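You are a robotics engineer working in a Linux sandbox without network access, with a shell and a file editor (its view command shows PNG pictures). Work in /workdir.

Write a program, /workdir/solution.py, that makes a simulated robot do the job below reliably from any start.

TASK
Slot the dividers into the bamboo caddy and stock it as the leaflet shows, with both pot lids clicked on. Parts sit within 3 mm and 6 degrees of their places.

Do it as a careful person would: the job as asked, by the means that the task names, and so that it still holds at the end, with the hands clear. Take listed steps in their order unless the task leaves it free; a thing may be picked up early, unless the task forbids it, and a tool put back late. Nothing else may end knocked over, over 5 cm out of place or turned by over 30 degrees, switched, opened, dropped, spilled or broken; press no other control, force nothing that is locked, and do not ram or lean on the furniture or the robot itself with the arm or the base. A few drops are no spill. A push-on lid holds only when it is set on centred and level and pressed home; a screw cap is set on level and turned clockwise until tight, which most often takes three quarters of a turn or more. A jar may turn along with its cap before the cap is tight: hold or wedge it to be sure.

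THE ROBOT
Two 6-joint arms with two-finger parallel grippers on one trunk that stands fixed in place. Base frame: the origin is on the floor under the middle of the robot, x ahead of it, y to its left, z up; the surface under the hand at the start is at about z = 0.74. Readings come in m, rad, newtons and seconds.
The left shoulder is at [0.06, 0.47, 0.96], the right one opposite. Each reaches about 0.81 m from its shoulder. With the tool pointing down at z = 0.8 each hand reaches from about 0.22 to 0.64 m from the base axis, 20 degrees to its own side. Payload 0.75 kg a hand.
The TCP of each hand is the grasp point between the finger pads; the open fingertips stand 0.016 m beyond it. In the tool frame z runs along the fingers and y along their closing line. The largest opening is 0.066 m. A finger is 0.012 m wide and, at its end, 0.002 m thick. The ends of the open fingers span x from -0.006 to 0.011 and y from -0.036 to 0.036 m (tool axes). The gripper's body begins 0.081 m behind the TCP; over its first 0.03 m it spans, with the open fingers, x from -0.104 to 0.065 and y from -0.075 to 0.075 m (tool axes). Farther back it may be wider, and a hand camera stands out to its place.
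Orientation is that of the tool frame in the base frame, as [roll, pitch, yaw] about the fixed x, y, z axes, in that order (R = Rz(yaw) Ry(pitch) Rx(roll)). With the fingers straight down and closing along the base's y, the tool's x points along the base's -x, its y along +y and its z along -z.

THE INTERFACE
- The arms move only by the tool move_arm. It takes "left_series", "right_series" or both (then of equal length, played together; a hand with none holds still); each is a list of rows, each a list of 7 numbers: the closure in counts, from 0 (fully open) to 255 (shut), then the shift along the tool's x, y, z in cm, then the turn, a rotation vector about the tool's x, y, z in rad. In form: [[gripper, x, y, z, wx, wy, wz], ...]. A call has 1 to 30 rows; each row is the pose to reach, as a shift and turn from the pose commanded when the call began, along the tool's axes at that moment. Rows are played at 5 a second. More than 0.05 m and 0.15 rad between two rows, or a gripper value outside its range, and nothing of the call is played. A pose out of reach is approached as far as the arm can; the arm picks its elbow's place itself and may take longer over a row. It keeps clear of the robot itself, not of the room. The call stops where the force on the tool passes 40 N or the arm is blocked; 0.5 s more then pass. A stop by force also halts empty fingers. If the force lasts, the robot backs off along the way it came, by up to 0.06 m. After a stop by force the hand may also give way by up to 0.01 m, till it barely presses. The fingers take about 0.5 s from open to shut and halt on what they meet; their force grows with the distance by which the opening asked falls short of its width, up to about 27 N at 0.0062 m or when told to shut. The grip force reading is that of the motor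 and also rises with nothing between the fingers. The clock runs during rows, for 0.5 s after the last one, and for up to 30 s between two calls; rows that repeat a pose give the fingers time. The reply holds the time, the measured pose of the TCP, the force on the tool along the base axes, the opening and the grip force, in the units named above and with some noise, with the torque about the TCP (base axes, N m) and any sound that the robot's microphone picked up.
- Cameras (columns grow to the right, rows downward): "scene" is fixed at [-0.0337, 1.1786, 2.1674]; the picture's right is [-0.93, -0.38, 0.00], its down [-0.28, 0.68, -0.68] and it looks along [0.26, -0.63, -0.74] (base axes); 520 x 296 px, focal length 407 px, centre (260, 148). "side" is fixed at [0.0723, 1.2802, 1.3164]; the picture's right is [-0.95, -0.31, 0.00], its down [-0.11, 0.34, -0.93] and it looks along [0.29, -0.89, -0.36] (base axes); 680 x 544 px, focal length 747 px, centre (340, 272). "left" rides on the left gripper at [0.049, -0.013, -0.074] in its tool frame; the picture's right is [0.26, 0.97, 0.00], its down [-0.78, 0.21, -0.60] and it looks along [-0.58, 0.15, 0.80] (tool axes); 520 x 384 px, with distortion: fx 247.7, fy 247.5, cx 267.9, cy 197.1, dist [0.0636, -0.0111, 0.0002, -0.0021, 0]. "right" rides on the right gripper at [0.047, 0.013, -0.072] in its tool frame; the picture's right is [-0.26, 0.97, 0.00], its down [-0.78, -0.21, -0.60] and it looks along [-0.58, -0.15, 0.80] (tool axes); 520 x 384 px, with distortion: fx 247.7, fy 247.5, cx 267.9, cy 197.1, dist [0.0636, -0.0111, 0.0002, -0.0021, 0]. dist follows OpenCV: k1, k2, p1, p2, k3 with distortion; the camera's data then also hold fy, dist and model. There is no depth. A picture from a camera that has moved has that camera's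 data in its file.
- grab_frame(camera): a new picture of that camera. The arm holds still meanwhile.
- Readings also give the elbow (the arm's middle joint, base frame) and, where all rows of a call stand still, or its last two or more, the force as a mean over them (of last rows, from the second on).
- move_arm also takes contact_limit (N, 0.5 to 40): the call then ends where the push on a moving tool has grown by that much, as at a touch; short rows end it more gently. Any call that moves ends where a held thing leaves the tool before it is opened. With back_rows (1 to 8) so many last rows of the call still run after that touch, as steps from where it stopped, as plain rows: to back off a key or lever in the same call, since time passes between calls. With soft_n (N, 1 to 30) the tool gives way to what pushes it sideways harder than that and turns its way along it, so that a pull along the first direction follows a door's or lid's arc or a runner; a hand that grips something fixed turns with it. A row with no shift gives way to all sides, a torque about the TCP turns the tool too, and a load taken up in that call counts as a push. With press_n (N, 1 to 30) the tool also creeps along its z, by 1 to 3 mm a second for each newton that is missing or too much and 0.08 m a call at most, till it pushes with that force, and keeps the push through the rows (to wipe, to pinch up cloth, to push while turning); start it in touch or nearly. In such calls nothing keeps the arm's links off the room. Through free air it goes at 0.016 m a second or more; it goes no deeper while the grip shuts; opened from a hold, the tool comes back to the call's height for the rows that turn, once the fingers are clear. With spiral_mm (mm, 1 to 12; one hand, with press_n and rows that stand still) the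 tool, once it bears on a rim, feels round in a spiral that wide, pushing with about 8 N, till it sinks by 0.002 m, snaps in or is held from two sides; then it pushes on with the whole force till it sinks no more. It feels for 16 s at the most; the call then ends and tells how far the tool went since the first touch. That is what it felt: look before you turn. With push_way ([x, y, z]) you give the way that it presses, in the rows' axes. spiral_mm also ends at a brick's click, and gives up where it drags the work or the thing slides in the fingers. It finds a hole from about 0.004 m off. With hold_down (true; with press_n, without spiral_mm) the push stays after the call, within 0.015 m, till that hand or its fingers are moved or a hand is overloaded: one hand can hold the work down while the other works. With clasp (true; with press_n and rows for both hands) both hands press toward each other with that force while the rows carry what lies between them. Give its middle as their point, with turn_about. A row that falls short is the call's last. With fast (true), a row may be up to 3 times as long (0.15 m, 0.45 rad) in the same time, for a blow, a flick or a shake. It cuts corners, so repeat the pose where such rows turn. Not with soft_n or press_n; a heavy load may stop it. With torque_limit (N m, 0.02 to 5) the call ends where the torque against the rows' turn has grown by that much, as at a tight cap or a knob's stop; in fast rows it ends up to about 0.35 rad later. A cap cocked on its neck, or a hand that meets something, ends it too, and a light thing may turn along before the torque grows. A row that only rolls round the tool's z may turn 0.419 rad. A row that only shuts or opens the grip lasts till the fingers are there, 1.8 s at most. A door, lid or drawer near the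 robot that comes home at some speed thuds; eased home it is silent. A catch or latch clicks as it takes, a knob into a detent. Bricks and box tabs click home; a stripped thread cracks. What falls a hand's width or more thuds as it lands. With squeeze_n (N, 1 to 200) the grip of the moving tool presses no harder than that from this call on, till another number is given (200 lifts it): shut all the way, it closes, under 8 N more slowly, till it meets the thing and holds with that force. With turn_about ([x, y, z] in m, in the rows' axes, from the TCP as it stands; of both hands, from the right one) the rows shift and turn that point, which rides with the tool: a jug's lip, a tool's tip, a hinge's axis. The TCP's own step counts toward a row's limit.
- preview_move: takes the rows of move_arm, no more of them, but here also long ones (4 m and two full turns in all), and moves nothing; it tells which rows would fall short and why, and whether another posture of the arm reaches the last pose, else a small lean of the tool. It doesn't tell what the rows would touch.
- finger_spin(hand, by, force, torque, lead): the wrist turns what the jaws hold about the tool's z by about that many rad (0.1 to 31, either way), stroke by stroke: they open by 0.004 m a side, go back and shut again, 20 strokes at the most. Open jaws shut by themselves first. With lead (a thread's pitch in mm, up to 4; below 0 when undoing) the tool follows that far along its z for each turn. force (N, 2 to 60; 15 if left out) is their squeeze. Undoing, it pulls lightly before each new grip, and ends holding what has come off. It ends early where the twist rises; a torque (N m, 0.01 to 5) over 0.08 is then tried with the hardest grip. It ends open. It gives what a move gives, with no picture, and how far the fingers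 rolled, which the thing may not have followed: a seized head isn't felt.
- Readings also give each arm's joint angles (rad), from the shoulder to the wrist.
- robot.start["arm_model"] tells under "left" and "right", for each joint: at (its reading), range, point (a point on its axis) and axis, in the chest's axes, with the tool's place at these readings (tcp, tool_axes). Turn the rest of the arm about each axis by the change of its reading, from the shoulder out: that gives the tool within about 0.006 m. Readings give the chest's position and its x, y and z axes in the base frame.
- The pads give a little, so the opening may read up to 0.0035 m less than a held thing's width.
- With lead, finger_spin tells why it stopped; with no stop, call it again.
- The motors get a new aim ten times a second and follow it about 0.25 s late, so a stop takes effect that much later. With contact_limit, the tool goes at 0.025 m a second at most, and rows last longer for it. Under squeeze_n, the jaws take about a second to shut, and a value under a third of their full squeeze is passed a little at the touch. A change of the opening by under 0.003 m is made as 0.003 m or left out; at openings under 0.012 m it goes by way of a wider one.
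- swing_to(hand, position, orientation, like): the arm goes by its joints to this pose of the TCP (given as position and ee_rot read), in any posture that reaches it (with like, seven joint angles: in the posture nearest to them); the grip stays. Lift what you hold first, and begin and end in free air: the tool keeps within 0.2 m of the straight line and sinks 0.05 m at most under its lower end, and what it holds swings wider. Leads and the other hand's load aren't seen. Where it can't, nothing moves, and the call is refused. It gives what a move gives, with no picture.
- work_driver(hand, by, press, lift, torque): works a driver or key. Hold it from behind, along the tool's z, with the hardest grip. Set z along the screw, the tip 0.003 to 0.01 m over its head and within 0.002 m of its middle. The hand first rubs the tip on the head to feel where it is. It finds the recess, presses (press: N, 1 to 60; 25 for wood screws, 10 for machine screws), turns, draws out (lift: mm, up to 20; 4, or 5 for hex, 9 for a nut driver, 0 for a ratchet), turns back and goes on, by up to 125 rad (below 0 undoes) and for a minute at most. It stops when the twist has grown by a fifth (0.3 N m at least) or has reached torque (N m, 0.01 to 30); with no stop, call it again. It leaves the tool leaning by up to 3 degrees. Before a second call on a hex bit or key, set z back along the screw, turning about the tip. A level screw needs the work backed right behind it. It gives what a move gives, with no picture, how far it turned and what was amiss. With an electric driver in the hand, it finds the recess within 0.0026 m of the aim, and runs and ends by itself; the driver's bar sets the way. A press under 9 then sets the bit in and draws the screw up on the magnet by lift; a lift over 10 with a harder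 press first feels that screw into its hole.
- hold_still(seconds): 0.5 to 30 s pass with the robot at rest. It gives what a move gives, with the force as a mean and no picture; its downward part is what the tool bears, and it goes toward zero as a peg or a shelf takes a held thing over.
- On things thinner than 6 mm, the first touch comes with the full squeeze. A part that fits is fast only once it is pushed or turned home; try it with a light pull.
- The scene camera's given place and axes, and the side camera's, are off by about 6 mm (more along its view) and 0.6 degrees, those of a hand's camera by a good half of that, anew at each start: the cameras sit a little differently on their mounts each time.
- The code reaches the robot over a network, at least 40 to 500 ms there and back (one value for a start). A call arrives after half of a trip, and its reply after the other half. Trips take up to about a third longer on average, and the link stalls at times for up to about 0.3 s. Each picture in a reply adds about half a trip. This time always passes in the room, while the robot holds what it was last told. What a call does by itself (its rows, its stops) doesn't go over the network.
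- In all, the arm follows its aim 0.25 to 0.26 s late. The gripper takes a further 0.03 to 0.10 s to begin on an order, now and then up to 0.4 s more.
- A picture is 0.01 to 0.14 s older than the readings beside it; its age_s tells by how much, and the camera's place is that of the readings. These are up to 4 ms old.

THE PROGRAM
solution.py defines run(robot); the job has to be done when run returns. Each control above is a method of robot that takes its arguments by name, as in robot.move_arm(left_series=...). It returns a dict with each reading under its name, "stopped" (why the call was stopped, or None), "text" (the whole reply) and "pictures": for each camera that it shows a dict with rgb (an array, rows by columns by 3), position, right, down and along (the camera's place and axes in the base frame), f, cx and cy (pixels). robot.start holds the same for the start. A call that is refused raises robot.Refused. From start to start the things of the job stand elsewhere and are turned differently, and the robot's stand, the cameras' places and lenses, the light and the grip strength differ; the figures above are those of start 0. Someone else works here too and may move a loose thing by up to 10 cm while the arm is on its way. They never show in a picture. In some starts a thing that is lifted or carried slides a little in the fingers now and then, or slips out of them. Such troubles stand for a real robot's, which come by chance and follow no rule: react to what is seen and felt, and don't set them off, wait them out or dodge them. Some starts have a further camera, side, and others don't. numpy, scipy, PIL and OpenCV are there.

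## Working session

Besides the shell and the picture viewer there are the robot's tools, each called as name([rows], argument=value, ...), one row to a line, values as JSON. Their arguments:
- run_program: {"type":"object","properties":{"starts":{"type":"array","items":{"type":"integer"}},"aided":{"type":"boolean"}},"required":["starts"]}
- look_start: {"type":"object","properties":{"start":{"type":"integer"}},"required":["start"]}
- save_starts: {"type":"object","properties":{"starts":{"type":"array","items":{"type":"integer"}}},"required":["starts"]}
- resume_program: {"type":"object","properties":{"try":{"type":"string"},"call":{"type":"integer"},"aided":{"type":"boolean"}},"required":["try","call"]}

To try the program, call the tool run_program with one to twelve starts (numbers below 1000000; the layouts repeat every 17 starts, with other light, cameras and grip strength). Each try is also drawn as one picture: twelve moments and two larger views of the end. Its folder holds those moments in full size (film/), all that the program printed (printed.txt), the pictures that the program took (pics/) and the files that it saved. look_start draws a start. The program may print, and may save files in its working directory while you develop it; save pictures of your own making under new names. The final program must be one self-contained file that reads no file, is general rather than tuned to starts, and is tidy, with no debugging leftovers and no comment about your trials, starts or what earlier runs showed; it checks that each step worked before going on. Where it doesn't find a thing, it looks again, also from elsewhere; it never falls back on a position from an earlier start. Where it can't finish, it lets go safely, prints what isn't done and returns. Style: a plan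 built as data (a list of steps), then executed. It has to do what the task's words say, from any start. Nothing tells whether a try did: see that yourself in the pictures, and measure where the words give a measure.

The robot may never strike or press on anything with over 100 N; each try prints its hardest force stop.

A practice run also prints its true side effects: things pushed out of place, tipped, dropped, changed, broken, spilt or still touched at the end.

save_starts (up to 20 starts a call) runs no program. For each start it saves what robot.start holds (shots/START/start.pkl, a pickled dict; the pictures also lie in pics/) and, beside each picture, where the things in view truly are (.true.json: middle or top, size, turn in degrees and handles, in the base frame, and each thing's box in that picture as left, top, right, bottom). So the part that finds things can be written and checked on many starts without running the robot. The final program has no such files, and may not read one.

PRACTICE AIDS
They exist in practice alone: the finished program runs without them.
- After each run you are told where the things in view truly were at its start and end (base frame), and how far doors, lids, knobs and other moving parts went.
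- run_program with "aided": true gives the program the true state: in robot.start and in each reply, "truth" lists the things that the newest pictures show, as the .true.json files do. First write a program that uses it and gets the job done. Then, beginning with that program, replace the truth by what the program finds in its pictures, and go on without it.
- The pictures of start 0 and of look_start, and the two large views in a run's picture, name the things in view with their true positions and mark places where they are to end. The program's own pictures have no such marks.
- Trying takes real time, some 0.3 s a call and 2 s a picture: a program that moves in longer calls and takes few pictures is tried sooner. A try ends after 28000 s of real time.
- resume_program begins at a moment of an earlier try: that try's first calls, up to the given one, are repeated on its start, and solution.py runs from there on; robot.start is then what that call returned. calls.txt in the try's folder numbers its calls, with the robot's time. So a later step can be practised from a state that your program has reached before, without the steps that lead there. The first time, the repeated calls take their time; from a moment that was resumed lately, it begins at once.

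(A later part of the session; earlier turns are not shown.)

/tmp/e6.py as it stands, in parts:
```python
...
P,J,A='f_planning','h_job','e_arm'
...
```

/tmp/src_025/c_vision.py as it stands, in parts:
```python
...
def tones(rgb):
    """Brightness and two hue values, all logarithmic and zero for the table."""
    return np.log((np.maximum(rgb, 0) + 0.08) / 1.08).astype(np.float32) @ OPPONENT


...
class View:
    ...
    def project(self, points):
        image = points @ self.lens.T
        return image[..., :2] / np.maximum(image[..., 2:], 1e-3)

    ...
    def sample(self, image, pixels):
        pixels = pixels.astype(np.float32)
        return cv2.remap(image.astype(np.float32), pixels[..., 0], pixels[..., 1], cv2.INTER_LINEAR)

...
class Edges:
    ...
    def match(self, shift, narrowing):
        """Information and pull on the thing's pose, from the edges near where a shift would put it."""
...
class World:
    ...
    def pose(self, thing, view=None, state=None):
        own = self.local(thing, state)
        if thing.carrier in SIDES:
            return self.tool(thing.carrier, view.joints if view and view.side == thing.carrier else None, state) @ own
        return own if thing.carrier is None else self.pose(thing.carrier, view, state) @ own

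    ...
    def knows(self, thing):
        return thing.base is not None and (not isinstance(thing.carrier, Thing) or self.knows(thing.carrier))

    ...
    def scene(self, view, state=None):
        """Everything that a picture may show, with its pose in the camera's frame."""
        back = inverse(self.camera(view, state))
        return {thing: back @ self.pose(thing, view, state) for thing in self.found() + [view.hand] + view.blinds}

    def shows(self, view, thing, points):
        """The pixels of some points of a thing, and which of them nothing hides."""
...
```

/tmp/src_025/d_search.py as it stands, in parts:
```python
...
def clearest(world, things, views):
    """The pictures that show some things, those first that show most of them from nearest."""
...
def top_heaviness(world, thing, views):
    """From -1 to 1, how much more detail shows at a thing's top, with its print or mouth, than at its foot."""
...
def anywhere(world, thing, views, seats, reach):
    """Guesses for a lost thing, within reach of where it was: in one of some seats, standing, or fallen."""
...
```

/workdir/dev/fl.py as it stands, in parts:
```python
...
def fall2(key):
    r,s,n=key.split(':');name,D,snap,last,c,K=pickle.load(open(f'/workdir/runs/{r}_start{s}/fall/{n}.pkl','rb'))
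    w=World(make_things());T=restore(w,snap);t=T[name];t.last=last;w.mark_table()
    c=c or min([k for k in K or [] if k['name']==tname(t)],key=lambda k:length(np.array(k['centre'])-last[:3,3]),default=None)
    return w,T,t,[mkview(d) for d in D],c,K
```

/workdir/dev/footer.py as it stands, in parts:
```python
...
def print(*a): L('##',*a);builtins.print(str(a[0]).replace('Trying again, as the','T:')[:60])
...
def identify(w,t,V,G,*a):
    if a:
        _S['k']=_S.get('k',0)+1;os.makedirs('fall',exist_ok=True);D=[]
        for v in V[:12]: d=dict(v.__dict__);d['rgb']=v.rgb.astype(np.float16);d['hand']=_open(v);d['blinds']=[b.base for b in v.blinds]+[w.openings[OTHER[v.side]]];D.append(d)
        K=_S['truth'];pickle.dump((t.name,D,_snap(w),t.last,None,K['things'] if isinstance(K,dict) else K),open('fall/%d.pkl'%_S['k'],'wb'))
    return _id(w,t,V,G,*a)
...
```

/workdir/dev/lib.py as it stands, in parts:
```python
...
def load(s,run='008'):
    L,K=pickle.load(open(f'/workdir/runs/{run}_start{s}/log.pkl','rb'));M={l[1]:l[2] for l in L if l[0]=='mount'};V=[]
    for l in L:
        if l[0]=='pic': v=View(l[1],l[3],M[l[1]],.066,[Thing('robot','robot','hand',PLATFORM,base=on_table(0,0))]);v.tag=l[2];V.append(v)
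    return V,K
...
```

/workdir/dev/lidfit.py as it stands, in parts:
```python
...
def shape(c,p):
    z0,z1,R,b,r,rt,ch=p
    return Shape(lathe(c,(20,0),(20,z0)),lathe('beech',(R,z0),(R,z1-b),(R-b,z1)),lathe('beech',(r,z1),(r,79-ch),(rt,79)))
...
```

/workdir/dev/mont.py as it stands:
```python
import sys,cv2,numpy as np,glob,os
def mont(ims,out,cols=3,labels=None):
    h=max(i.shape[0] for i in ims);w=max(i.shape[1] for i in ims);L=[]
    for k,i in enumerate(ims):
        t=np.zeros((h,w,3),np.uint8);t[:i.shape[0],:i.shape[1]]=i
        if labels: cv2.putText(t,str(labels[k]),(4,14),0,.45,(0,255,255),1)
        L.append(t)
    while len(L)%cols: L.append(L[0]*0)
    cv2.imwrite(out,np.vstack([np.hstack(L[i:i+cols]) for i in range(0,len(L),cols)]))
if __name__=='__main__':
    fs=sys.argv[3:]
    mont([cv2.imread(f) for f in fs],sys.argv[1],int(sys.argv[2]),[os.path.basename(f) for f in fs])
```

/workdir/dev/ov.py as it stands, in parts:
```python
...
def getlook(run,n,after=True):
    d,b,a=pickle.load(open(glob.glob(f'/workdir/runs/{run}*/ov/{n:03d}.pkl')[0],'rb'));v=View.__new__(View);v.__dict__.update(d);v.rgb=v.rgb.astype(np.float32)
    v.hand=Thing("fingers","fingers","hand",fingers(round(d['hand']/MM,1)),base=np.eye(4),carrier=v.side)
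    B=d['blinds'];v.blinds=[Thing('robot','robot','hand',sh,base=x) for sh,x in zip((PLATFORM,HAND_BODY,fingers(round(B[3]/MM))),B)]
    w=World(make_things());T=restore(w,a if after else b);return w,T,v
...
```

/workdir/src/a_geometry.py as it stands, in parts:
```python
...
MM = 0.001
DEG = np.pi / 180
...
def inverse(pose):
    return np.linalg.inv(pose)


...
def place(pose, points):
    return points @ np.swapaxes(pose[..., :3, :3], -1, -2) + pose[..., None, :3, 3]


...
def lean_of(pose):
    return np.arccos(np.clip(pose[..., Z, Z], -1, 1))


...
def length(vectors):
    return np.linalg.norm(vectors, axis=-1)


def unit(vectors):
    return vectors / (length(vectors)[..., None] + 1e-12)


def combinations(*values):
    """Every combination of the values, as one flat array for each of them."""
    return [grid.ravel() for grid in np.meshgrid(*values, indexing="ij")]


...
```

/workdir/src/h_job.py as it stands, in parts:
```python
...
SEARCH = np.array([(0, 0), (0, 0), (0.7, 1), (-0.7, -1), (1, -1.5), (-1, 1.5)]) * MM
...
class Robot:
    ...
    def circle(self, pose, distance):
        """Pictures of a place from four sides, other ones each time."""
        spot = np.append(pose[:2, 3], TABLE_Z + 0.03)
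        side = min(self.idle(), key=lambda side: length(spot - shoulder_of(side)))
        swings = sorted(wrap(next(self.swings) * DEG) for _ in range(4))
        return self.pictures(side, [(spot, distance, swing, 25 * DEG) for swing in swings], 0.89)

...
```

```bash
cd /workdir && cat src/e_arm.py; cat dev/topple.py; cat dev/fl2.py
```

```text
# -------------------------------------------------------------------- arms

STIFFNESS = np.array([43, 265, 227, 10.4, 37.5, 10.4])  # N m for each rad
DROOP = np.array([0, 0.3, 0.45, 0, 0, 0]) * DEG
FRICTION = np.array([0.15, 0.2, 0.48, 0.19, 0.22, 0.15]) * DEG
LOAD_FRICTION = np.array([0, 2.15, 0, 0, 0, 0]) * DEG   # for each metre of reach
LANDING = np.array([0.07, 0.07, 0.15, 0.17, 0.17, 0.17]) * DEG  # the scatter of where a joint comes to rest
LEARNING = np.array([0.35, 0.6, 0.35, 0.3, 0.3, 0.3])
SMALLEST_MOVE = 0.015 * DEG
JOINT_CHOICES = np.array(list(itertools.product((0, 1), repeat=6)))[1:]
LIFTING_JOINT = 1
ROUGHLY = spread(1, 1.5, 1, 1)
FULL_OPENING = 66 * MM
PRESS_STEP = 3  # N


class Trouble(Exception):
    """Something went wrong that calls for another look and another try."""


def jacobian(side, joints, held):
    """How a frame that rides with the tool shifts and turns with each joint, in its own axes."""
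    poses = forward(side, joints + 1e-4 * np.eye(7, 6)) @ held
    return step_of(inverse(poses[6]) @ poses[:6]).T / 1e-4


def sparing_move(slopes, offset):
    """A move that makes up for an offset of the joints. A joint at rest stays put, so few joints land best."""
    moves = -np.linalg.pinv(slopes * JOINT_CHOICES[:, None]) @ slopes @ offset * JOINT_CHOICES
    left_over = length((offset + moves) @ slopes.T)
    return moves[(6 * left_over ** 2 + JOINT_CHOICES @ length(slopes.T * LANDING[:, None]) ** 2).argmin()]


def densified(side, path, shift, turn):
    """A path of joint angles after its first point, in steps that move the tool so far at most."""
    rows = []
    for start, end in zip(path, path[1:]):
        tools = forward(side, np.linspace(start, end, 9))
        steps = step_of(inverse(tools[:-1]) @ tools[1:])
        count = 8 * max(length(steps[:, :3]).max() / shift, length(steps[:, 3:]).max() / turn)
        rows += list(np.linspace(start, end, int(count) + 2)[1:])
    return np.array(rows)


class Arm:
    """One arm. It aims past its joints' droop and friction, and learns both as it moves."""

    def __init__(self, robot, side, world):
        self.robot, self.side, self.world = robot, side, world
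        self.counts, self.way, self.learnt, self.biases = 0, np.zeros(6), np.zeros((2, 6)), [np.zeros(6)]
        self.snaps = 0
        self.read(robot.start)
        self.mount = inverse(self.reading) @ camera_pose(robot.start["pictures"][side])
        self.aim, self.anchored = self.joints - self.lag(self.joints, self.way), False

    def read(self, reply):
        turn = Rotation.from_euler("xyz", reply[f"{self.side}_ee_rot"]).as_rotvec()
        self.reading = frame(reply[f"{self.side}_position"], turn)
        tool = self.reading @ nudge(np.median(self.biases, 0))
        self.joints = self.world.joints[self.side] = backward(self.side, tool)
        self.opening = self.world.openings[self.side] = reply[f"{self.side}_gripper_width"]
        self.lift = reply[f"{self.side}_contact_force"][Z]

    def call(self, control, **arguments):
        """Use one of the robot's controls, and listen for a snap."""
        try:
            reply = getattr(self.robot, control)(**arguments)
        except self.robot.Refused as refusal:
            raise Trouble(f"the {self.side} arm refused: {refusal}") from refusal
        self.snaps += "snap" in reply["text"] or "click" in reply["text"]
        return reply

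    def picture(self):
        """A new view. The camera's place in it is the finest reading of the hand, so the others are matched to it."""
        picture = self.call("grab_frame", camera=self.side)["pictures"][self.side]
        view = View(self.side, picture, self.mount, self.opening, self.world.blinds(self.side))
        self.biases.append(step_of(inverse(self.reading) @ forward(self.side, view.joints)))
        self.joints = self.world.joints[self.side] = view.joints
        return view

    def anchor(self):
        """Rows count from the last aim; in free air this makes sure of what that aim is, unless it is refused."""
        tool = forward(self.side, self.aim)
        with contextlib.suppress(Trouble):
            self.read(self.call("swing_to", hand=self.side, position=tool[:3, 3].tolist(),
                                orientation=Rotation.from_matrix(tool[:3, :3]).as_euler("xyz").tolist(),
                                like=np.insert(self.aim, 2, 0).tolist()))
            self.anchored = True

    def lag(self, joints, way):
        """How far the joints rest from their aim, having last turned one way or the other."""
        loaded = LOAD_FRICTION * length((forward(self.side, joints)[:3, 3] - shoulder_of(self.side))[:2])
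        return DROOP + loaded - way * (FRICTION + loaded) + np.where(way > 0, *self.learnt)

    def play(self, aims, **options):
        """Send aims for the joints as rows, and wait for the arm to rest."""
        aims = [*densified(self.side, [self.aim, *aims], 0.046, 0.14), aims[-1], aims[-1]]
        while aims:
            part, aims = aims[:20], aims[20:]
            steps = step_of(inverse(forward(self.side, self.aim)) @ forward(self.side, np.array(part)))
            rows = [[self.counts, *row] for row in (steps * np.repeat([100, 1], 3)).tolist()]
            reply = self.call("move_arm", **{f"{self.side}_series": rows}, **options)
            self.read(reply)
            self.aim = part[-1]
            if reply["stopped"]:
                self.aim, self.way, self.anchored = self.joints, np.zeros(6), False
                raise Trouble(f"the {self.side} arm was stopped: {reply['stopped']}")

    def follow(self, path, pace, learn=True):
        """Move the joints through a path, by about pace metres a row; a joint with no way to go is left alone."""
        aims, reached, aim, moved = [], self.joints, self.aim, np.zeros(6, bool)
        for joints in densified(self.side, [self.joints, *path], pace, 3 * pace):
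            moving = np.abs(joints - reached) > SMALLEST_MOVE
            self.way = np.where(moving, np.sign(joints - reached), self.way)
            aim = np.where(moving, joints - self.lag(joints, self.way), aim)
            reached, moved = np.where(moving, joints, reached), moved | moving
            aims.append(aim)
        self.play(aims)
        miss = np.clip(self.joints - reached, -DEG, DEG)
        self.learnt += learn * LEARNING * moved * miss * [self.way > 0, self.way < 0]

    def reach(self, pose, held, limits=ROUGHLY, pace=5 * MM, learn=True):
        """Take a frame that rides with the tool straight to a pose; limits tell what matters. Gives its miss."""
        here = self.world.tool(self.side) @ held
        step = step_of(inverse(here) @ pose)
        shares = np.linspace(0, 1, int(length(step[:3]) / 0.02) + 2)[1:, None]
        path = self.world.joints_for(self.side, here @ nudge(shares * step) @ inverse(held))
        move = sparing_move(jacobian(self.side, path[-1], held) / limits[:, None], self.joints - path[-1])
        self.follow(np.where(move != 0, path + shares * (self.joints + move - path[-1]), self.joints), pace, learn)
        return step_of(inverse(pose) @ self.world.tool(self.side) @ held)

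    def trim(self, pose, held, limits, hover=0.0):
        """Inch an upright frame that rides with the tool onto a pose, or to where a dip by hover takes it there."""
        exact = self.world.joints_for(self.side, pose @ inverse(held))
        slopes = jacobian(self.side, exact, held)
        if hover:
            exact[LIFTING_JOINT] += hover / slopes[Z, LIFTING_JOINT]
            swerve = slopes[:, LIFTING_JOINT] / slopes[Z, LIFTING_JOINT] * (np.arange(6) != Z)
            slopes -= np.outer(swerve, slopes[Z])
        slopes /= limits[:, None]
        for tries in range(14):
            if length(slopes @ (self.joints - exact)) < 1.1 + 0.05 * tries:
                return
            self.follow([self.joints + sparing_move(slopes, self.joints - exact)], 1.5 * MM)

    def dip(self, depth, held):
        """Lower an upright frame that rides with the tool, by the shoulder alone."""
        turn = -depth / jacobian(self.side, self.joints, held)[Z, LIFTING_JOINT]
        self.follow([self.joints + turn * np.eye(6)[LIFTING_JOINT]], 2 * MM, learn=False)

    def press(self, held, force):
        """Push an upright frame straight down, up to a force or till something snaps, and ease off again."""
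        aim, joints, snaps = self.aim, self.joints, self.snaps
        slopes = jacobian(self.side, joints, held)
        for _ in range(20):
            drift = slopes @ (self.joints - joints) * (np.arange(6) != Z)
            self.play([self.aim - PRESS_STEP * slopes[Z] / STIFFNESS - 0.5 * np.linalg.solve(slopes, drift)])
            if self.snaps > snaps or self.lift > force:
                break
        self.play([aim])

    def set_fingers(self, opening, squeeze=200):
        self.counts = int(round(255 * np.clip(1 - opening / FULL_OPENING, 0, 1)))
        self.play([self.aim] * 3, squeeze_n=squeeze)

# ======== practice: lay each part down on its side first
PLAN=[PLAN[i] for i in(0,2,5,8,10,12)]
def _topple(job,step):
    R=job.robot;w=job.world;t=job.part_for(step);rng=np.random.default_rng(int(abs(w.pose(t)[0,3])*1e6));H=grasps(t)[0].reshape(-1,4,4);ways=picks(w,t,w.pose(t));best=(np.inf,)
    lean={'divider':40,'lid':100}.get(t.kind,55)*DEG;S=t.shape.skin(8*MM)
    for k in range(4000):
        P=about(Z,rng.uniform(0,7))@about(X,lean)@frame(-t.shape.middle);P[:2,3]+=rng.uniform((.27,-.45),(.5,.45));P[2,3]+=TABLE_Z+(.012 if t.kind=='lid' else .004)-place(P,S)[:,2].min()
        if (np.r_[P[:2,3],1]@w.table.T).max()>.03 or min(o.shape.distance(place(inverse(w.pose(o))@P,S)).min() for o in neighbours(w,'left',t))<.04-k*5e-6: continue
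        for side in SIDES:
            c=ways[side][0].ravel();i=np.flatnonzero(c<6)
            if len(i):
                i=rng.choice(i,60);e=effort(w,side,P@H[i],.066,t)[0]+c[i]
                if e.min()<best[0]: best=(e.min(),side,H[i[e.argmin()]],P)
        if best[0]<3+k*.005: break
    else: return
    _,side,g,P=best;arm=R.arms[side];R.pick(t,side,g,width_across(t,g));R.rise(arm,.02);tool=P@inverse(w.local(t))
    R.travel(arm,w.joints_for(side,along(Z,.04)@tool));arm.reach(tool,TCP);arm.set_fingers(FULL_OPENING);w.lose(t);R.rise(arm,.05);builtins.print('laid',t.name,_S['calls'])
_co=Job.carry_out
def _c(job,step):
    if step not in job.parts:
        try: _topple(job,step)
        except Trouble as e: builtins.print('topple',e);job.robot.recover()
    try: _co(job,step)
    except Trouble as e: builtins.print(e);job.leave()
Job.carry_out=_c
Job.inspect=lambda j:True
from fl import *
def err(t,p,K):
    m=place(p,t.shape.middle[None])[0];c=min([k for k in K if k['name']==tname(t)],key=lambda k:length(m-k['centre']))
    return '%d/%d d%.0f'%(lean_of(p)/DEG+.5,c['tilt'],length(m-c['centre'])/MM)
_t=try_pose
def try_pose(w,t,V,pose,doubt,carrier):
    r=_t(w,t,V,pose,doubt,carrier);O.append((r,'%s %d c%d:%s'%('F' if doubt is PROPPED else 'L' if doubt is LYING else 'S' if carrier else 'T',100*r,100*top_heaviness(w,t,clearest(w,[t],V)[:5]) if r>.5 else 0,err(t,w.pose(t),K))));return r
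import lib;lib.try_pose=try_pose
NV=int(os.environ.get('NV',8))
for k in sys.argv[1:] or KEYS:
    w,T,t,V,c,K=fall2(k);t0=time.time();O=[]
    V=V[:NV];ok=identify(w,t,V,anywhere(w,t,V,stopovers(w,t) if t.kind=='divider' else [],.2))
    print('%-14s'%k,'OK' if ok else '--',c and c['tilt'],'|',' | '.join(o[1] for o in sorted(O)[::-1][:3]),'n%d %.0fs'%(len(O),time.time()-t0),flush=True)
```

```bash
cd /workdir/dev && cat > tf.py <<'EOF'
from ov import *
import re
def face(w,t,v,z):
    x,y=combinations(*[np.arange(-17,18,1)*MM]*2);P=np.column_stack([x,y,np.full(len(x),z)]);P=P[length(P[:,:2])<17*MM]
    px,vis=w.shows(v,t,P);eye=inverse(w.scene(v)[t])[:3,3]-(0,0,z)
    B=v.sample(cv2.GaussianBlur(tones(v.rgb)[...,0],(0,0),1),px[None])[0]
    out=[]
    for r in (17,15,13):
        k=vis&(length(P[:,:2])<r*MM)
        if k.sum()<30: return None
        A=np.c_[P[k,:2],np.ones(k.sum())];res=B[k]-A@np.linalg.lstsq(A,B[k],rcond=None)[0]
        out+=[1000*res.std(),1000*np.median(np.abs(res))]
    g=np.stack(np.meshgrid(*[np.arange(-24,24)*MM]*2),-1);g=np.dstack([g,np.full(g.shape[:2],z)])
    im=v.sample(v.rgb,v.project(place(w.scene(v)[t],g.reshape(-1,3))).reshape(48,48,2))
    return [vis.mean(),unit(eye)[2],length(eye)]+out,im
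if __name__=='__main__':
  R=[]
  for d in sorted(glob.glob('/workdir/runs/0[12]*/ov')):
    run=d.split('/')[-2]
    if int(run[:3])<18: continue
    focus=None
    for l in open(d+'/../log.txt'):
        m=re.match(r'(PICK|HANDOVER) (shower cap box|bath cube box|swab pot|pad pot)',l)
        if m: focus=m[2];kind=m[1]
        elif re.match('PICK|PLACE|HANDOVER|SEARCH|INSPECT',l): focus=None
        m=re.match(r'  look (\d+) .*tilt (\d+)',l)
        if m and focus:
            try: w,T,v=getlook(run,int(m[1]))
            except Exception as e: print(run,e);break
            t=T[focus]
            if t.kind=='closed pot' or not w.knows(t): continue
            f=face(w,t,v,t.shape.height)
            if f: R.append((run,int(m[1]),focus,kind,abs(lean_of(w.pose(t))/DEG-int(m[2])),*f))
  pickle.dump(R,open('/tmp/tf.pkl','wb'));print(len(R))
EOF
time python tf.py; python - <<'EOF'
import pickle,numpy as np
R=pickle.load(open('/tmp/tf.pkl','rb'))
np.set_printoptions(precision=2,suppress=True,linewidth=170)
for n in ('shower cap box','bath cube box','swab pot','pad pot'):
    A=[r for r in R if r[2]==n and r[5][1]>.5]
    print(n,len(A),'of',len([r for r in R if r[2]==n]))
    A.sort(key=lambda r:r[5][5])
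    for r in A[:9]+[r for r in A[9:] if r[4]>15]+[A[len(A)//2]]: print('  ',r[0],r[1],r[3],int(r[4]),np.array(r[5]))
EOF
```

```text
018_start9 list index out of range
019_start1 list index out of range
019_start10 list index out of range
019_start2 list index out of range
019_start3 list index out of range
019_start5 list index out of range
019_start6 list index out of range
019_start7 list index out of range
019_start8 list index out of range
338
shower cap box 83 of 88
   027_start71 139 PICK 0 [1.   0.65 0.15 3.35 2.16 3.24 2.08 2.93 1.83]
   021_start37 98 PICK 0 [1.   0.81 0.15 3.55 2.55 3.27 2.36 3.   2.1 ]
   027_start66 120 PICK 0 [1.   0.99 0.16 4.14 3.   4.04 2.96 3.94 2.89]
   024_start14 88 PICK 0 [1.   0.87 0.15 5.86 3.82 4.99 3.34 4.58 3.13]
   023_start5 57 HANDOVER 0 [1.   0.99 0.22 5.37 3.35 5.02 3.15 4.66 2.97]
   023_start5 59 HANDOVER 0 [1.   0.98 0.16 5.87 4.07 5.48 3.86 5.03 3.8 ]
   027_start54 113 PICK 0 [1.   0.65 0.15 5.54 3.83 5.68 3.89 5.83 4.09]
   020_start32 111 PICK 0 [1.   0.84 0.16 5.85 4.11 5.77 4.02 5.32 3.71]
   023_start2 41 HANDOVER 127 [1.   0.96 0.22 6.01 4.14 5.78 3.73 5.63 3.74]
   023_start2 43 HANDOVER 128 [ 1.    0.98  0.16 17.18 12.63 16.08 11.97 14.1  11.29]
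   023_start2 44 HANDOVER 128 [ 1.    0.99  0.11 21.32 15.67 18.64 14.01 15.95 10.98]
   027_start47 147 PICK 0 [ 1.    0.8   0.12 14.38  8.97 13.14  8.08 12.21  7.97]
bath cube box 83 of 91
   021_start37 106 PICK 0 [0.83 0.71 0.14 4.69 3.13 4.18 2.84 3.66 2.42]
   027_start71 147 PICK 0 [1.   0.57 0.15 5.56 3.51 4.59 3.01 3.57 2.54]
   024_start16 96 PICK 0 [1.   0.87 0.15 5.45 3.41 4.68 3.05 4.22 2.75]
   024_start14 96 PICK 0 [1.   0.74 0.16 5.12 3.43 4.97 3.38 5.   3.45]
   024_start43 115 PICK 0 [1.   0.61 0.15 5.32 3.56 5.12 3.34 5.05 3.34]
   024_start41 93 PICK 0 [1.   0.99 0.17 5.73 4.12 5.39 3.89 4.91 3.4 ]
   027_start54 121 PICK 0 [1.   0.59 0.16 6.77 4.22 5.79 3.74 5.15 3.46]
   020_start29 144 PICK 0 [1.   0.91 0.15 6.92 4.82 6.19 4.09 5.42 3.66]
   026_start54 136 PICK 0 [1.   0.57 0.15 6.78 4.75 6.59 4.68 6.29 4.55]
   024_start14 105 PICK 0 [ 1.    0.97  0.12 18.77 13.75 13.82  9.74 10.24  7.12]
swab pot 86 of 92
   023_start2 58 HANDOVER 70 [1.   0.99 0.16 5.15 3.02 4.05 2.83 3.67 2.69]
   023_start2 56 HANDOVER 72 [1.   0.99 0.22 5.87 3.66 4.34 3.17 4.3  3.29]
   023_start2 59 HANDOVER 70 [ 1.    0.96  0.12 46.43 39.38 46.05 38.99 44.74 36.55]
   024_start41 109 PICK 0 [  1.     0.55   0.11 135.21  96.05 102.97  74.78  98.86  72.87]
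   019_start0 117 PICK 0 [  1.     0.7    0.12 136.98  95.11 105.83  75.65  88.29  66.82]
   020_start21 156 PICK 0 [  1.     0.64   0.11 142.82  96.53 112.22  81.93 103.35  79.78]
   024_start38 160 PICK 0 [  1.     0.61   0.11 129.12  92.21 113.72  79.77 108.66  77.12]
   020_start32 131 PICK 0 [  0.97   0.69   0.15 139.27  99.11 114.31  78.85  96.36  72.54]
   027_start44 138 PICK 0 [  1.     0.7    0.11 130.32  90.12 114.89  74.2   98.45  66.5 ]
   027_start54 137 PICK 0 [  1.     0.57   0.11 164.34 107.94 145.08  98.08 140.36 100.25]
pad pot 63 of 67
   027_start71 185 HANDOVER 83 [ 1.    0.99  0.22 15.8   6.18  8.43  5.24  8.01  5.38]
   027_start71 194 PICK 179 [ 1.    0.97  0.16 19.81 14.18 17.51 12.95 15.27 11.36]
   027_start71 187 HANDOVER 82 [ 1.    0.95  0.16 27.49 15.57 18.9  12.33 14.47  9.28]
   024_start41 117 PICK 0 [ 1.    0.81  0.11 32.37 23.97 28.3  20.56 23.69 17.12]
   024_start14 120 PICK 0 [ 1.    0.82  0.11 79.53 36.42 39.7  19.69 21.03 11.18]
   027_start71 188 HANDOVER 82 [ 1.    0.91  0.12 55.44 45.52 46.28 37.87 37.59 30.41]
   027_start71 195 PICK 179 [ 1.    0.99  0.12 57.42 33.73 48.38 28.6  38.21 22.95]
   022_start9 17 PICK 0 [  1.     0.95   0.16 218.26 164.73 176.53 139.07 128.18  96.97]
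   027_start57 123 PICK 0 [  1.     0.57   0.11 198.19 141.91 185.78 149.6  185.61 153.39]
   024_start43 132 PICK 0 [  1.     0.82   0.11 232.44 179.3  218.82 180.16 204.47 172.1 ]
real	0m45.701s
user	0m44.742s
sys	0m0.454s
```

```bash
cd /workdir/dev && python - <<'EOF'
import pickle,numpy as np,cv2
from mont import mont
R=pickle.load(open('/tmp/tf.pkl','rb'))
ims=[];N=[]
for n,k in (('pad pot',24),('swab pot',12)):
    A=[r for r in R if r[2]==n and r[5][1]>.3]
    A.sort(key=lambda r:r[5][5])
    for r in A[:k]: ims.append(cv2.resize(np.clip(r[6][...,::-1]*150,0,255).astype(np.uint8),None,fx=3,fy=3));N.append('%s %d %s'%(r[0][9:],r[1],'F' if r[4]>15 else ''))
mont(ims,'/workdir/pics/a.png',12,N)
EOF
grep -n "look 11[67] " ../runs/024_start41/log.txt; grep -n "look 1\(19\|20\) " ../runs/024_start14/log.txt
```

```text
347:  look 116 l padpot=87 | err [-3.8 2.0 0.2] tilt 0 z [0.0 58.0]
349:  look 117 l padpot=4 | err [19.2 -44.0 0.2] tilt 0 z [0.0 58.0]
356:  look 119 l padpot=84 | err [-1.8 -3.2 0.1] tilt 0 z [0.0 58.0]
358:  look 120 l padpot=8 | err [-50.8 37.8 0.1] tilt 0 z [0.0 58.0]
```

View /workdir/pics/a.png

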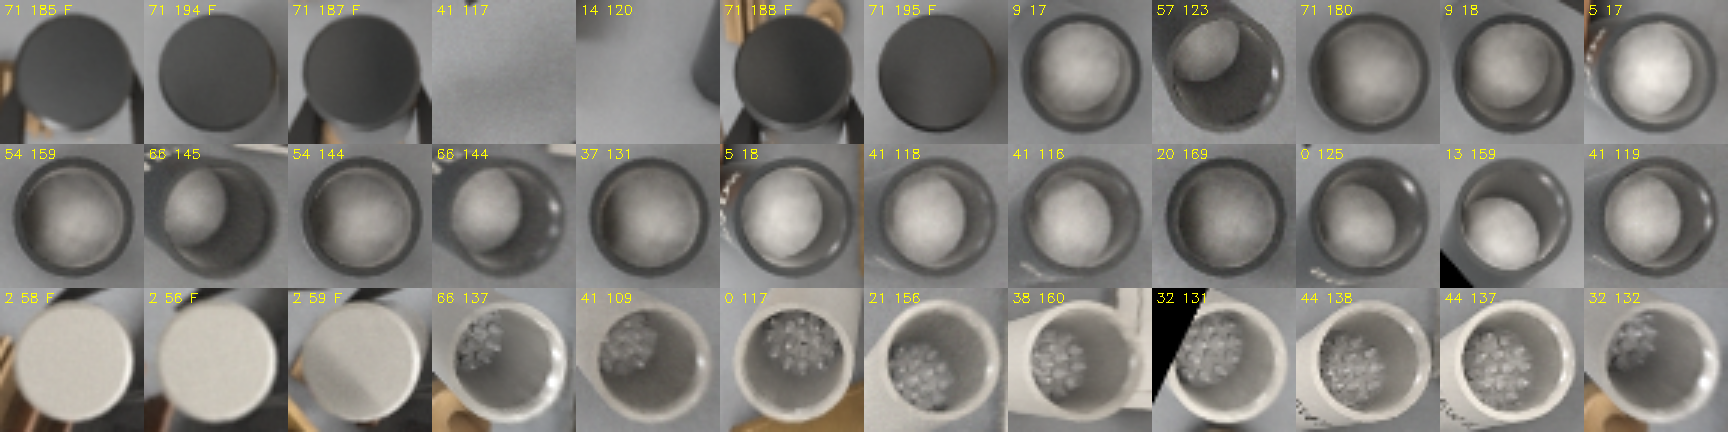

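```bash
cd /workdir/dev && cat fl.py | head -40; python - <<'EOF'
import pickle,glob
for f in sorted(glob.glob('/workdir/runs/*/fall/*.pkl')):
    d=pickle.load(open(f,'rb'))
    if 'pot' in d[0] or 'box' in d[0]:
        n={'pad pot':'cotton pad pot'}.get(d[0],d[0])
        K=d[5] if len(d)>5 else None
        print(f[14:],d[0],len(d[1]),[k['tilt'] for k in (K or []) if k['name']==n])
EOF
```

```text
from ov import *
def mkview(d):
    v=View.__new__(View);v.__dict__.update(d);v.rgb=v.rgb.astype(np.float32)
    v.hand=Thing("fingers","fingers","hand",fingers(round(d['hand']/MM,1)),base=np.eye(4),carrier=v.side)
    B=d['blinds'];v.blinds=[Thing('robot','robot','hand',sh,base=x) for sh,x in zip((PLATFORM,HAND_BODY,fingers(round(B[3]/MM))),B)];return v
def fall(key):
    s,n=key.split(':');name,D,snap,last,c,K=pickle.load(open(f'/workdir/runs/022_start{s}/fall/{n}.pkl','rb'))
    w=World(make_things());T=restore(w,snap);t=T[name];t.last=last;return w,T,t,[mkview(d) for d in D],c
KEYS=[f.split('start')[1].replace('/fall/',':')[:-4] for f in sorted(glob.glob('/workdir/runs/022_start*/fall/*.pkl'))]
if __name__=='__main__':
    ims=[]
    for k in sys.argv[1:]:
        w,T,t,V,c=fall(k);v=V[-2];p=v.project(place(inverse(w.camera(v)),np.array([c['centre']])))[0].astype(int)
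        im=np.pad(np.clip(v.rgb[...,::-1]*130,0,255).astype(np.uint8),((200,200),(200,200),(0,0)))[p[1]+110:p[1]+290,p[0]+90:p[0]+310];ims.append(cv2.resize(im,None,fx=1.7,fy=1.7,interpolation=cv2.INTER_CUBIC))
    mont(ims,'/workdir/pics/a.png',4,sys.argv[1:])
def fall2(key):
    r,s,n=key.split(':');name,D,snap,last,c,K=pickle.load(open(f'/workdir/runs/{r}_start{s}/fall/{n}.pkl','rb'))
    w=World(make_things());T=restore(w,snap);t=T[name];t.last=last;w.mark_table()
    c=c or min([k for k in K or [] if k['name']==tname(t)],key=lambda k:length(np.array(k['centre'])-last[:3,3]),default=None)
    return w,T,t,[mkview(d) for d in D],c,K
022_start2/fall/padpot.pkl pad pot 8 [0]
022_start2/fall/showercapbox.pkl shower cap box 8 [0]
022_start2/fall/swabpot.pkl swab pot 8 [0]
022_start5/fall/bathcubebox.pkl bath cube box 8 [0]
022_start5/fall/padpot.pkl pad pot 8 [0]
022_start5/fall/showercapbox.pkl shower cap box 8 [0]
022_start5/fall/swabpot.pkl swab pot 8 [0]
022_start9/fall/padpot.pkl pad pot 8 [0]
022_start9/fall/showercapbox.pkl shower cap box 8 [42]
022_start9/fall/swabpot.pkl swab pot 8 [90]
023_start2/fall/4.pkl shower cap box 4 [90]
023_start2/fall/5.pkl swab pot 4 [90]
023_start5/fall/4.pkl shower cap box 4 [90]
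023_start5/fall/5.pkl swab pot 4 [90]
024_start14/fall/1.pkl pad pot 4 [0]
024_start41/fall/1.pkl pad pot 4 [0]
024_start42/fall/1.pkl bath cube box 4 [0]
027_start71/fall/1.pkl bath cube box 4 [0]
027_start71/fall/2.pkl bath cube box 8 [0]
027_start71/fall/3.pkl bath cube box 12 [0]
027_start71/fall/4.pkl pad pot 4 [90]
```

```bash
cd /workdir/dev && cat > tg.py <<'EOF'
from fl import *
from tf import face
ims=[];N=[]
for k in ['022:9:showercapbox','022:9:swabpot','023:2:4','023:2:5','023:5:4','023:5:5','027:71:4']:
    w,T,t,V,c,K=fall2(k);ok=identify(w,t,V,anywhere(w,t,V,[],.2))
    if not ok: print(k,'none');continue
    W=clearest(w,[t],V)[:5];print(k,'lean',int(lean_of(w.pose(t))/DEG),'heavy %.2f'%top_heaviness(w,t,W),np.array([top_heaviness(w,t,[v]) for v in W]))
    for v in W[:4]:
        p=v.project(place(w.scene(v)[t],np.array([t.shape.middle,(0,0,t.shape.height+.015)]))).astype(int)
        im=np.clip(v.rgb[...,::-1]*130,0,255).astype(np.uint8).copy();cv2.circle(im,tuple(p[1].tolist()),2,(0,0,255),-1);p=p[0]
        ims.append(cv2.resize(np.pad(im,((200,200),(200,200),(0,0)))[p[1]+135:p[1]+265,p[0]+135:p[0]+265],None,fx=1.8,fy=1.8,interpolation=cv2.INTER_CUBIC));N.append(k)
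        if t.kind=='pot':
            for z in (0,t.shape.height):
                f=face(w,t,v,z)
                if f: print('    z',z>0,np.array(f[0]))
mont(ims,'/workdir/pics/a.png',8,N)
EOF
python tg.py; sed -n '/PICK bath cube/,/PICK swab/p' ../runs/027_start71/log.txt | cut -c1-200 | head -70
```

```text
022:9:showercapbox lean 42 heavy -0.16 [ 0.15 -0.17 -0.15  0.87 -0.2 ]
022:9:swabpot lean 89 heavy 0.27 [ 0.79 -0.26  0.3   0.6  -0.04]
    z True [ 1.    0.42  0.24 53.46 35.39 44.63 24.7  36.46 16.34]
    z False [ 1.   -0.33  0.25 31.87 19.71 21.48 12.1  13.49  8.37]
    z False [ 1.   -0.32  0.25 29.08 15.9  18.36 10.65 12.58  8.54]
    z True [ 1.    0.08  0.29 61.53 40.99 47.99 30.59 37.12 25.8 ]
023:2:4 lean 91 heavy 0.25 [0.34 0.2  0.21 0.21]
023:2:5 lean 91 heavy 0.58 [ 0.82 -0.12  0.28  0.64]
    z True [  1.     0.09   0.24 120.82  94.57  87.71  68.27  65.22  51.81]
    z False [ 1.   -0.38  0.26 37.97 25.53 24.92 15.78 15.03  9.38]
    z False [ 1.   -0.38  0.26 23.2  10.73 11.65  5.55  7.31  4.47]
023:5:4 lean 90 heavy 0.28 [0.23 0.41 0.15 0.29]
023:5:5 lean 89 heavy 0.17 [ 0.52 -0.01 -0.11 -0.53]
    z True [ 1.    0.34  0.24 24.7  15.74 15.88 11.21 11.21  8.93]
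    z True [ 1.    0.28  0.23 21.55 14.92 13.65  9.21  8.65  5.92]
027:71:4 lean 90 heavy 0.15 [0.22 0.1  0.93]
    z True [ 1.    0.64  0.33 42.14 14.58 17.18  8.71  8.94  5.8 ]
    z True [ 1.    0.61  0.33 48.76 13.14 23.41  9.65  9.48  6.68]
    z True [ 0.56  0.12  0.25 88.31 66.73 75.93 56.12 59.55 41.33]
PICK bath cube box right tilt 44 v [-0.0 -12.3 67.8] call 591 t 1233.9
  look 147 r bathcubebox=100 | err [-5.7 2.2 -0.1] tilt 0 z [0.0 60.0]
    reach z=93.7 [1.4 -0.4 1.8 -0.5 0.3 0.3] F [5 0 4]
  look 148 r bathcubebox=100 | err [-5.6 2.4 -0.1] tilt 0 z [0.0 60.0]
    reach z=83.7 [0.4 -0.5 1.0 -0.2 0.1 -0.1] F [4 2 5]
    trim 1
    reach z=72.7 [-1.0 -0.1 0.2 -0.4 0.1 0.1] F [-3  0  5]
    reach z=67.7 [0.6 1.0 1.1 -0.5 -0.1 0.3] F [-6 -2  4]
    fingers -> 39.6 4.3
PLACE bath cube box caddy [25.5 -25.5 8.0] call 604
    reach z=86.2 [4.2 1.8 5.9 -0.5 -0.4 0.8] F [ 9  4 -9]
   text: stopped in row 6 (right hand): the held thing left the tool; the commanded pose is now the measured one
## Trying again, as the right arm was stopped: stopped in row 6 (right hand): the held thing left the tool; the commanded pose is now the measured one.
PLACE bath cube box caddy [25.5 -25.5 8.0] call 606
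    reach z=204.7 [-4.6 -0.4 -4.7 0.6 0.2 -0.4] F [ 9  2 -6]
  look 149 r bathcubebox=16 | rel [-1.6 3.6 59.3 0.2 -0.3 0.0] hand [-0.0 0.0 0.0 0.0] | err [77.1 233.9 67.3] tilt 0 z [0.0 60.0]
  look 150 l bathcubebox=7 | rel [-1.6 3.5 59.3 0.2 -0.3 0.0] hand [0.0 -0.0 -0.0 -0.0] | err [77.0 234.0 67.3] tilt 0 z [0.0 60.0]
    reach z=51.0 [-0.8 -0.8 -4.6 -0.4 0.4 0.3] F [-2 -1  5]
    trim 1
    dip 7.9 went 8.7 [3 3 5]
    reach z=35.0 [0.2 -2.5 -4.4 -0.5 0.0 0.0] F [-12 -11   4]
    refit bathcubebox 10->62 [0.1 9.9 -26.9 0.7 -0.0 -0.1]
  look 151 l bathcubebox=62 | rel [0.3 7.2 -4.5 0.2 -0.0 -0.1] hand [0.0 9.6 -27.1 -0.0] | err [79.6 237.5 3.5] tilt 0 z [0.0 60.0]
    reach z=30.0 [-1.3 0.3 -1.8 -0.2 0.4 -0.1] F [23 16 -7]
    trim 4
    refit bathcubebox 6->58 [-0.1 6.8 -26.4 -1.0 0.1 0.0]
  look 152 l bathcubebox=58 | rel [-0.7 7.4 -3.4 -0.8 0.4 -0.2] hand [-0.1 17.4 -53.1 0.0] | err [79.0 238.3 4.6] tilt 0 z [0.0 60.0]
  LETGO drop 18
    reach z=148.6 [2.3 0.9 1.1 -0.3 0.2 0.1] F [ 2  3 -9]
    refit bathcubebox 45->82 [-0.0 11.9 0.3 0.0 0.0 0.4]
  look 153 r bathcubebox=82 | rel [-4.0 18.1 0.4 0.0 -0.0 0.6] | err [76.6 249.0 8.5] tilt 0 z [0.0 60.0]
  look 154 l bathcubebox=61 | rel [-3.9 16.7 0.9 0.0 -0.0 0.3] | err [76.7 247.7 8.9] tilt 0 z [0.0 60.0]
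PICK bath cube box left tilt 30 ^ [2.1 -0.5 66.9] call 628 t 1317.9
    refit bathcubebox 28->81 [2.8 -12.4 0.1 -0.0 -0.0 -0.1]
  look 155 l bathcubebox=81 | err [77.8 235.0 9.0] tilt 0 z [0.0 60.0]
    reach z=101.9 [5.4 0.7 -4.4 -0.4 0.6 0.6] F [-21  25   0]
  look 156 l bathcubebox=72 | err [79.8 233.0 8.9] tilt 0 z [0.0 60.0]
    reach z=91.8 [-6.5 2.0 5.1 -0.6 -1.3 0.3] F [-16  18   3]
    trim 11
    reach z=80.8 [-1.6 1.6 1.7 -0.2 -0.6 -0.2] F [-20  22   4]
    reach z=75.8 [3.9 1.3 -2.5 -0.2 0.2 -0.2] F [-6  7  4]
    fingers -> 0.0 8.4
## Trying again, as the fingers missed the bath cube box.
    reach z=123.7 [7.2 3.6 -5.2 -1.1 1.0 0.4] F [ 1  0 -8]
SEARCH bath cube box call 655
    guess bathcubebox S 49 lean 0 [549.3 7.6 778.2]
    guess bathcubebox L 39 lean 2 [564.9 50.3 772.7]
    guess bathcubebox F 46 lean 89 [562.4 49.0 763.8]
    guess bathcubebox L 52 lean 88 [564.2 64.3 764.1]
    guess bathcubebox S 51 lean 0 [549.5 6.3 778.3]
    guess bathcubebox S 43 lean 0 [549.5 6.8 778.3]
    guess bathcubebox T 97 lean 0 [469.6 -227.0 770.0]
  found [469.6 -227.0 740.0] call 680
PICK bath cube box right tilt 44 v [-0.0 -12.3 67.8] call 680 t 1473.3
  look 157 r shortd3=40 bathcubebox=100 | err [-5.8 2.0 -0.0] tilt 0 z [0.0 60.0]
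    reach z=93.7 [1.6 -1.0 -0.8 0.1 0.2 -0.1] F [-8 -4  6]
  look 158 r bathcubebox=94 | err [-5.6 2.2 -0.1] tilt 0 z [0.0 60.0]
    reach z=83.7 [0.1 -0.3 0.2 0.1 -0.1 0.1] F [-8 -5  5]
    trim 1
    reach z=72.7 [-0.5 -0.4 -0.0 0.2 0.1 0.2] F [-9 -4  6]
    reach z=67.7 [0.0 -0.4 -0.2 0.2 0.0 0.2] F [-8 -3  6]
    fingers -> 39.4 6.2
PLACE bath cube box caddy [25.5 -25.5 8.0] call 694
    reach z=87.1 [-0.2 0.5 0.1 -0.2 -0.0 0.0] F [  2   1 -10]
  look 159 r bathcubebox=93 | rel [-1.7 -1.4 53.5 -1.0 0.3 -0.1] hand [0.2 0.6 0.4 -0.1] | err [-6.4 2.9 -0.5] tilt 1 z [61.0 122.0]
  look 160 l bathcubebox=86 | rel [-1.5 -2.6 53.6 -1.0 0.2 -0.3] hand [0.3 0.4 0.4 -0.2] | err [-6.4 2.5 -0.3] tilt 1 z [61.0 122.0]
    reach z=51.1 [-2.0 -3.2 -6.6 -1.0 0.4 0.3] F [-18 -12   3]
    trim 1
    dip 8.4 went 11.0 [-20 -12   2]
    reach z=35.1 [-1.1 -1.6 -2.7 -0.7 0.6 0.1] F [-21 -14   4]
```

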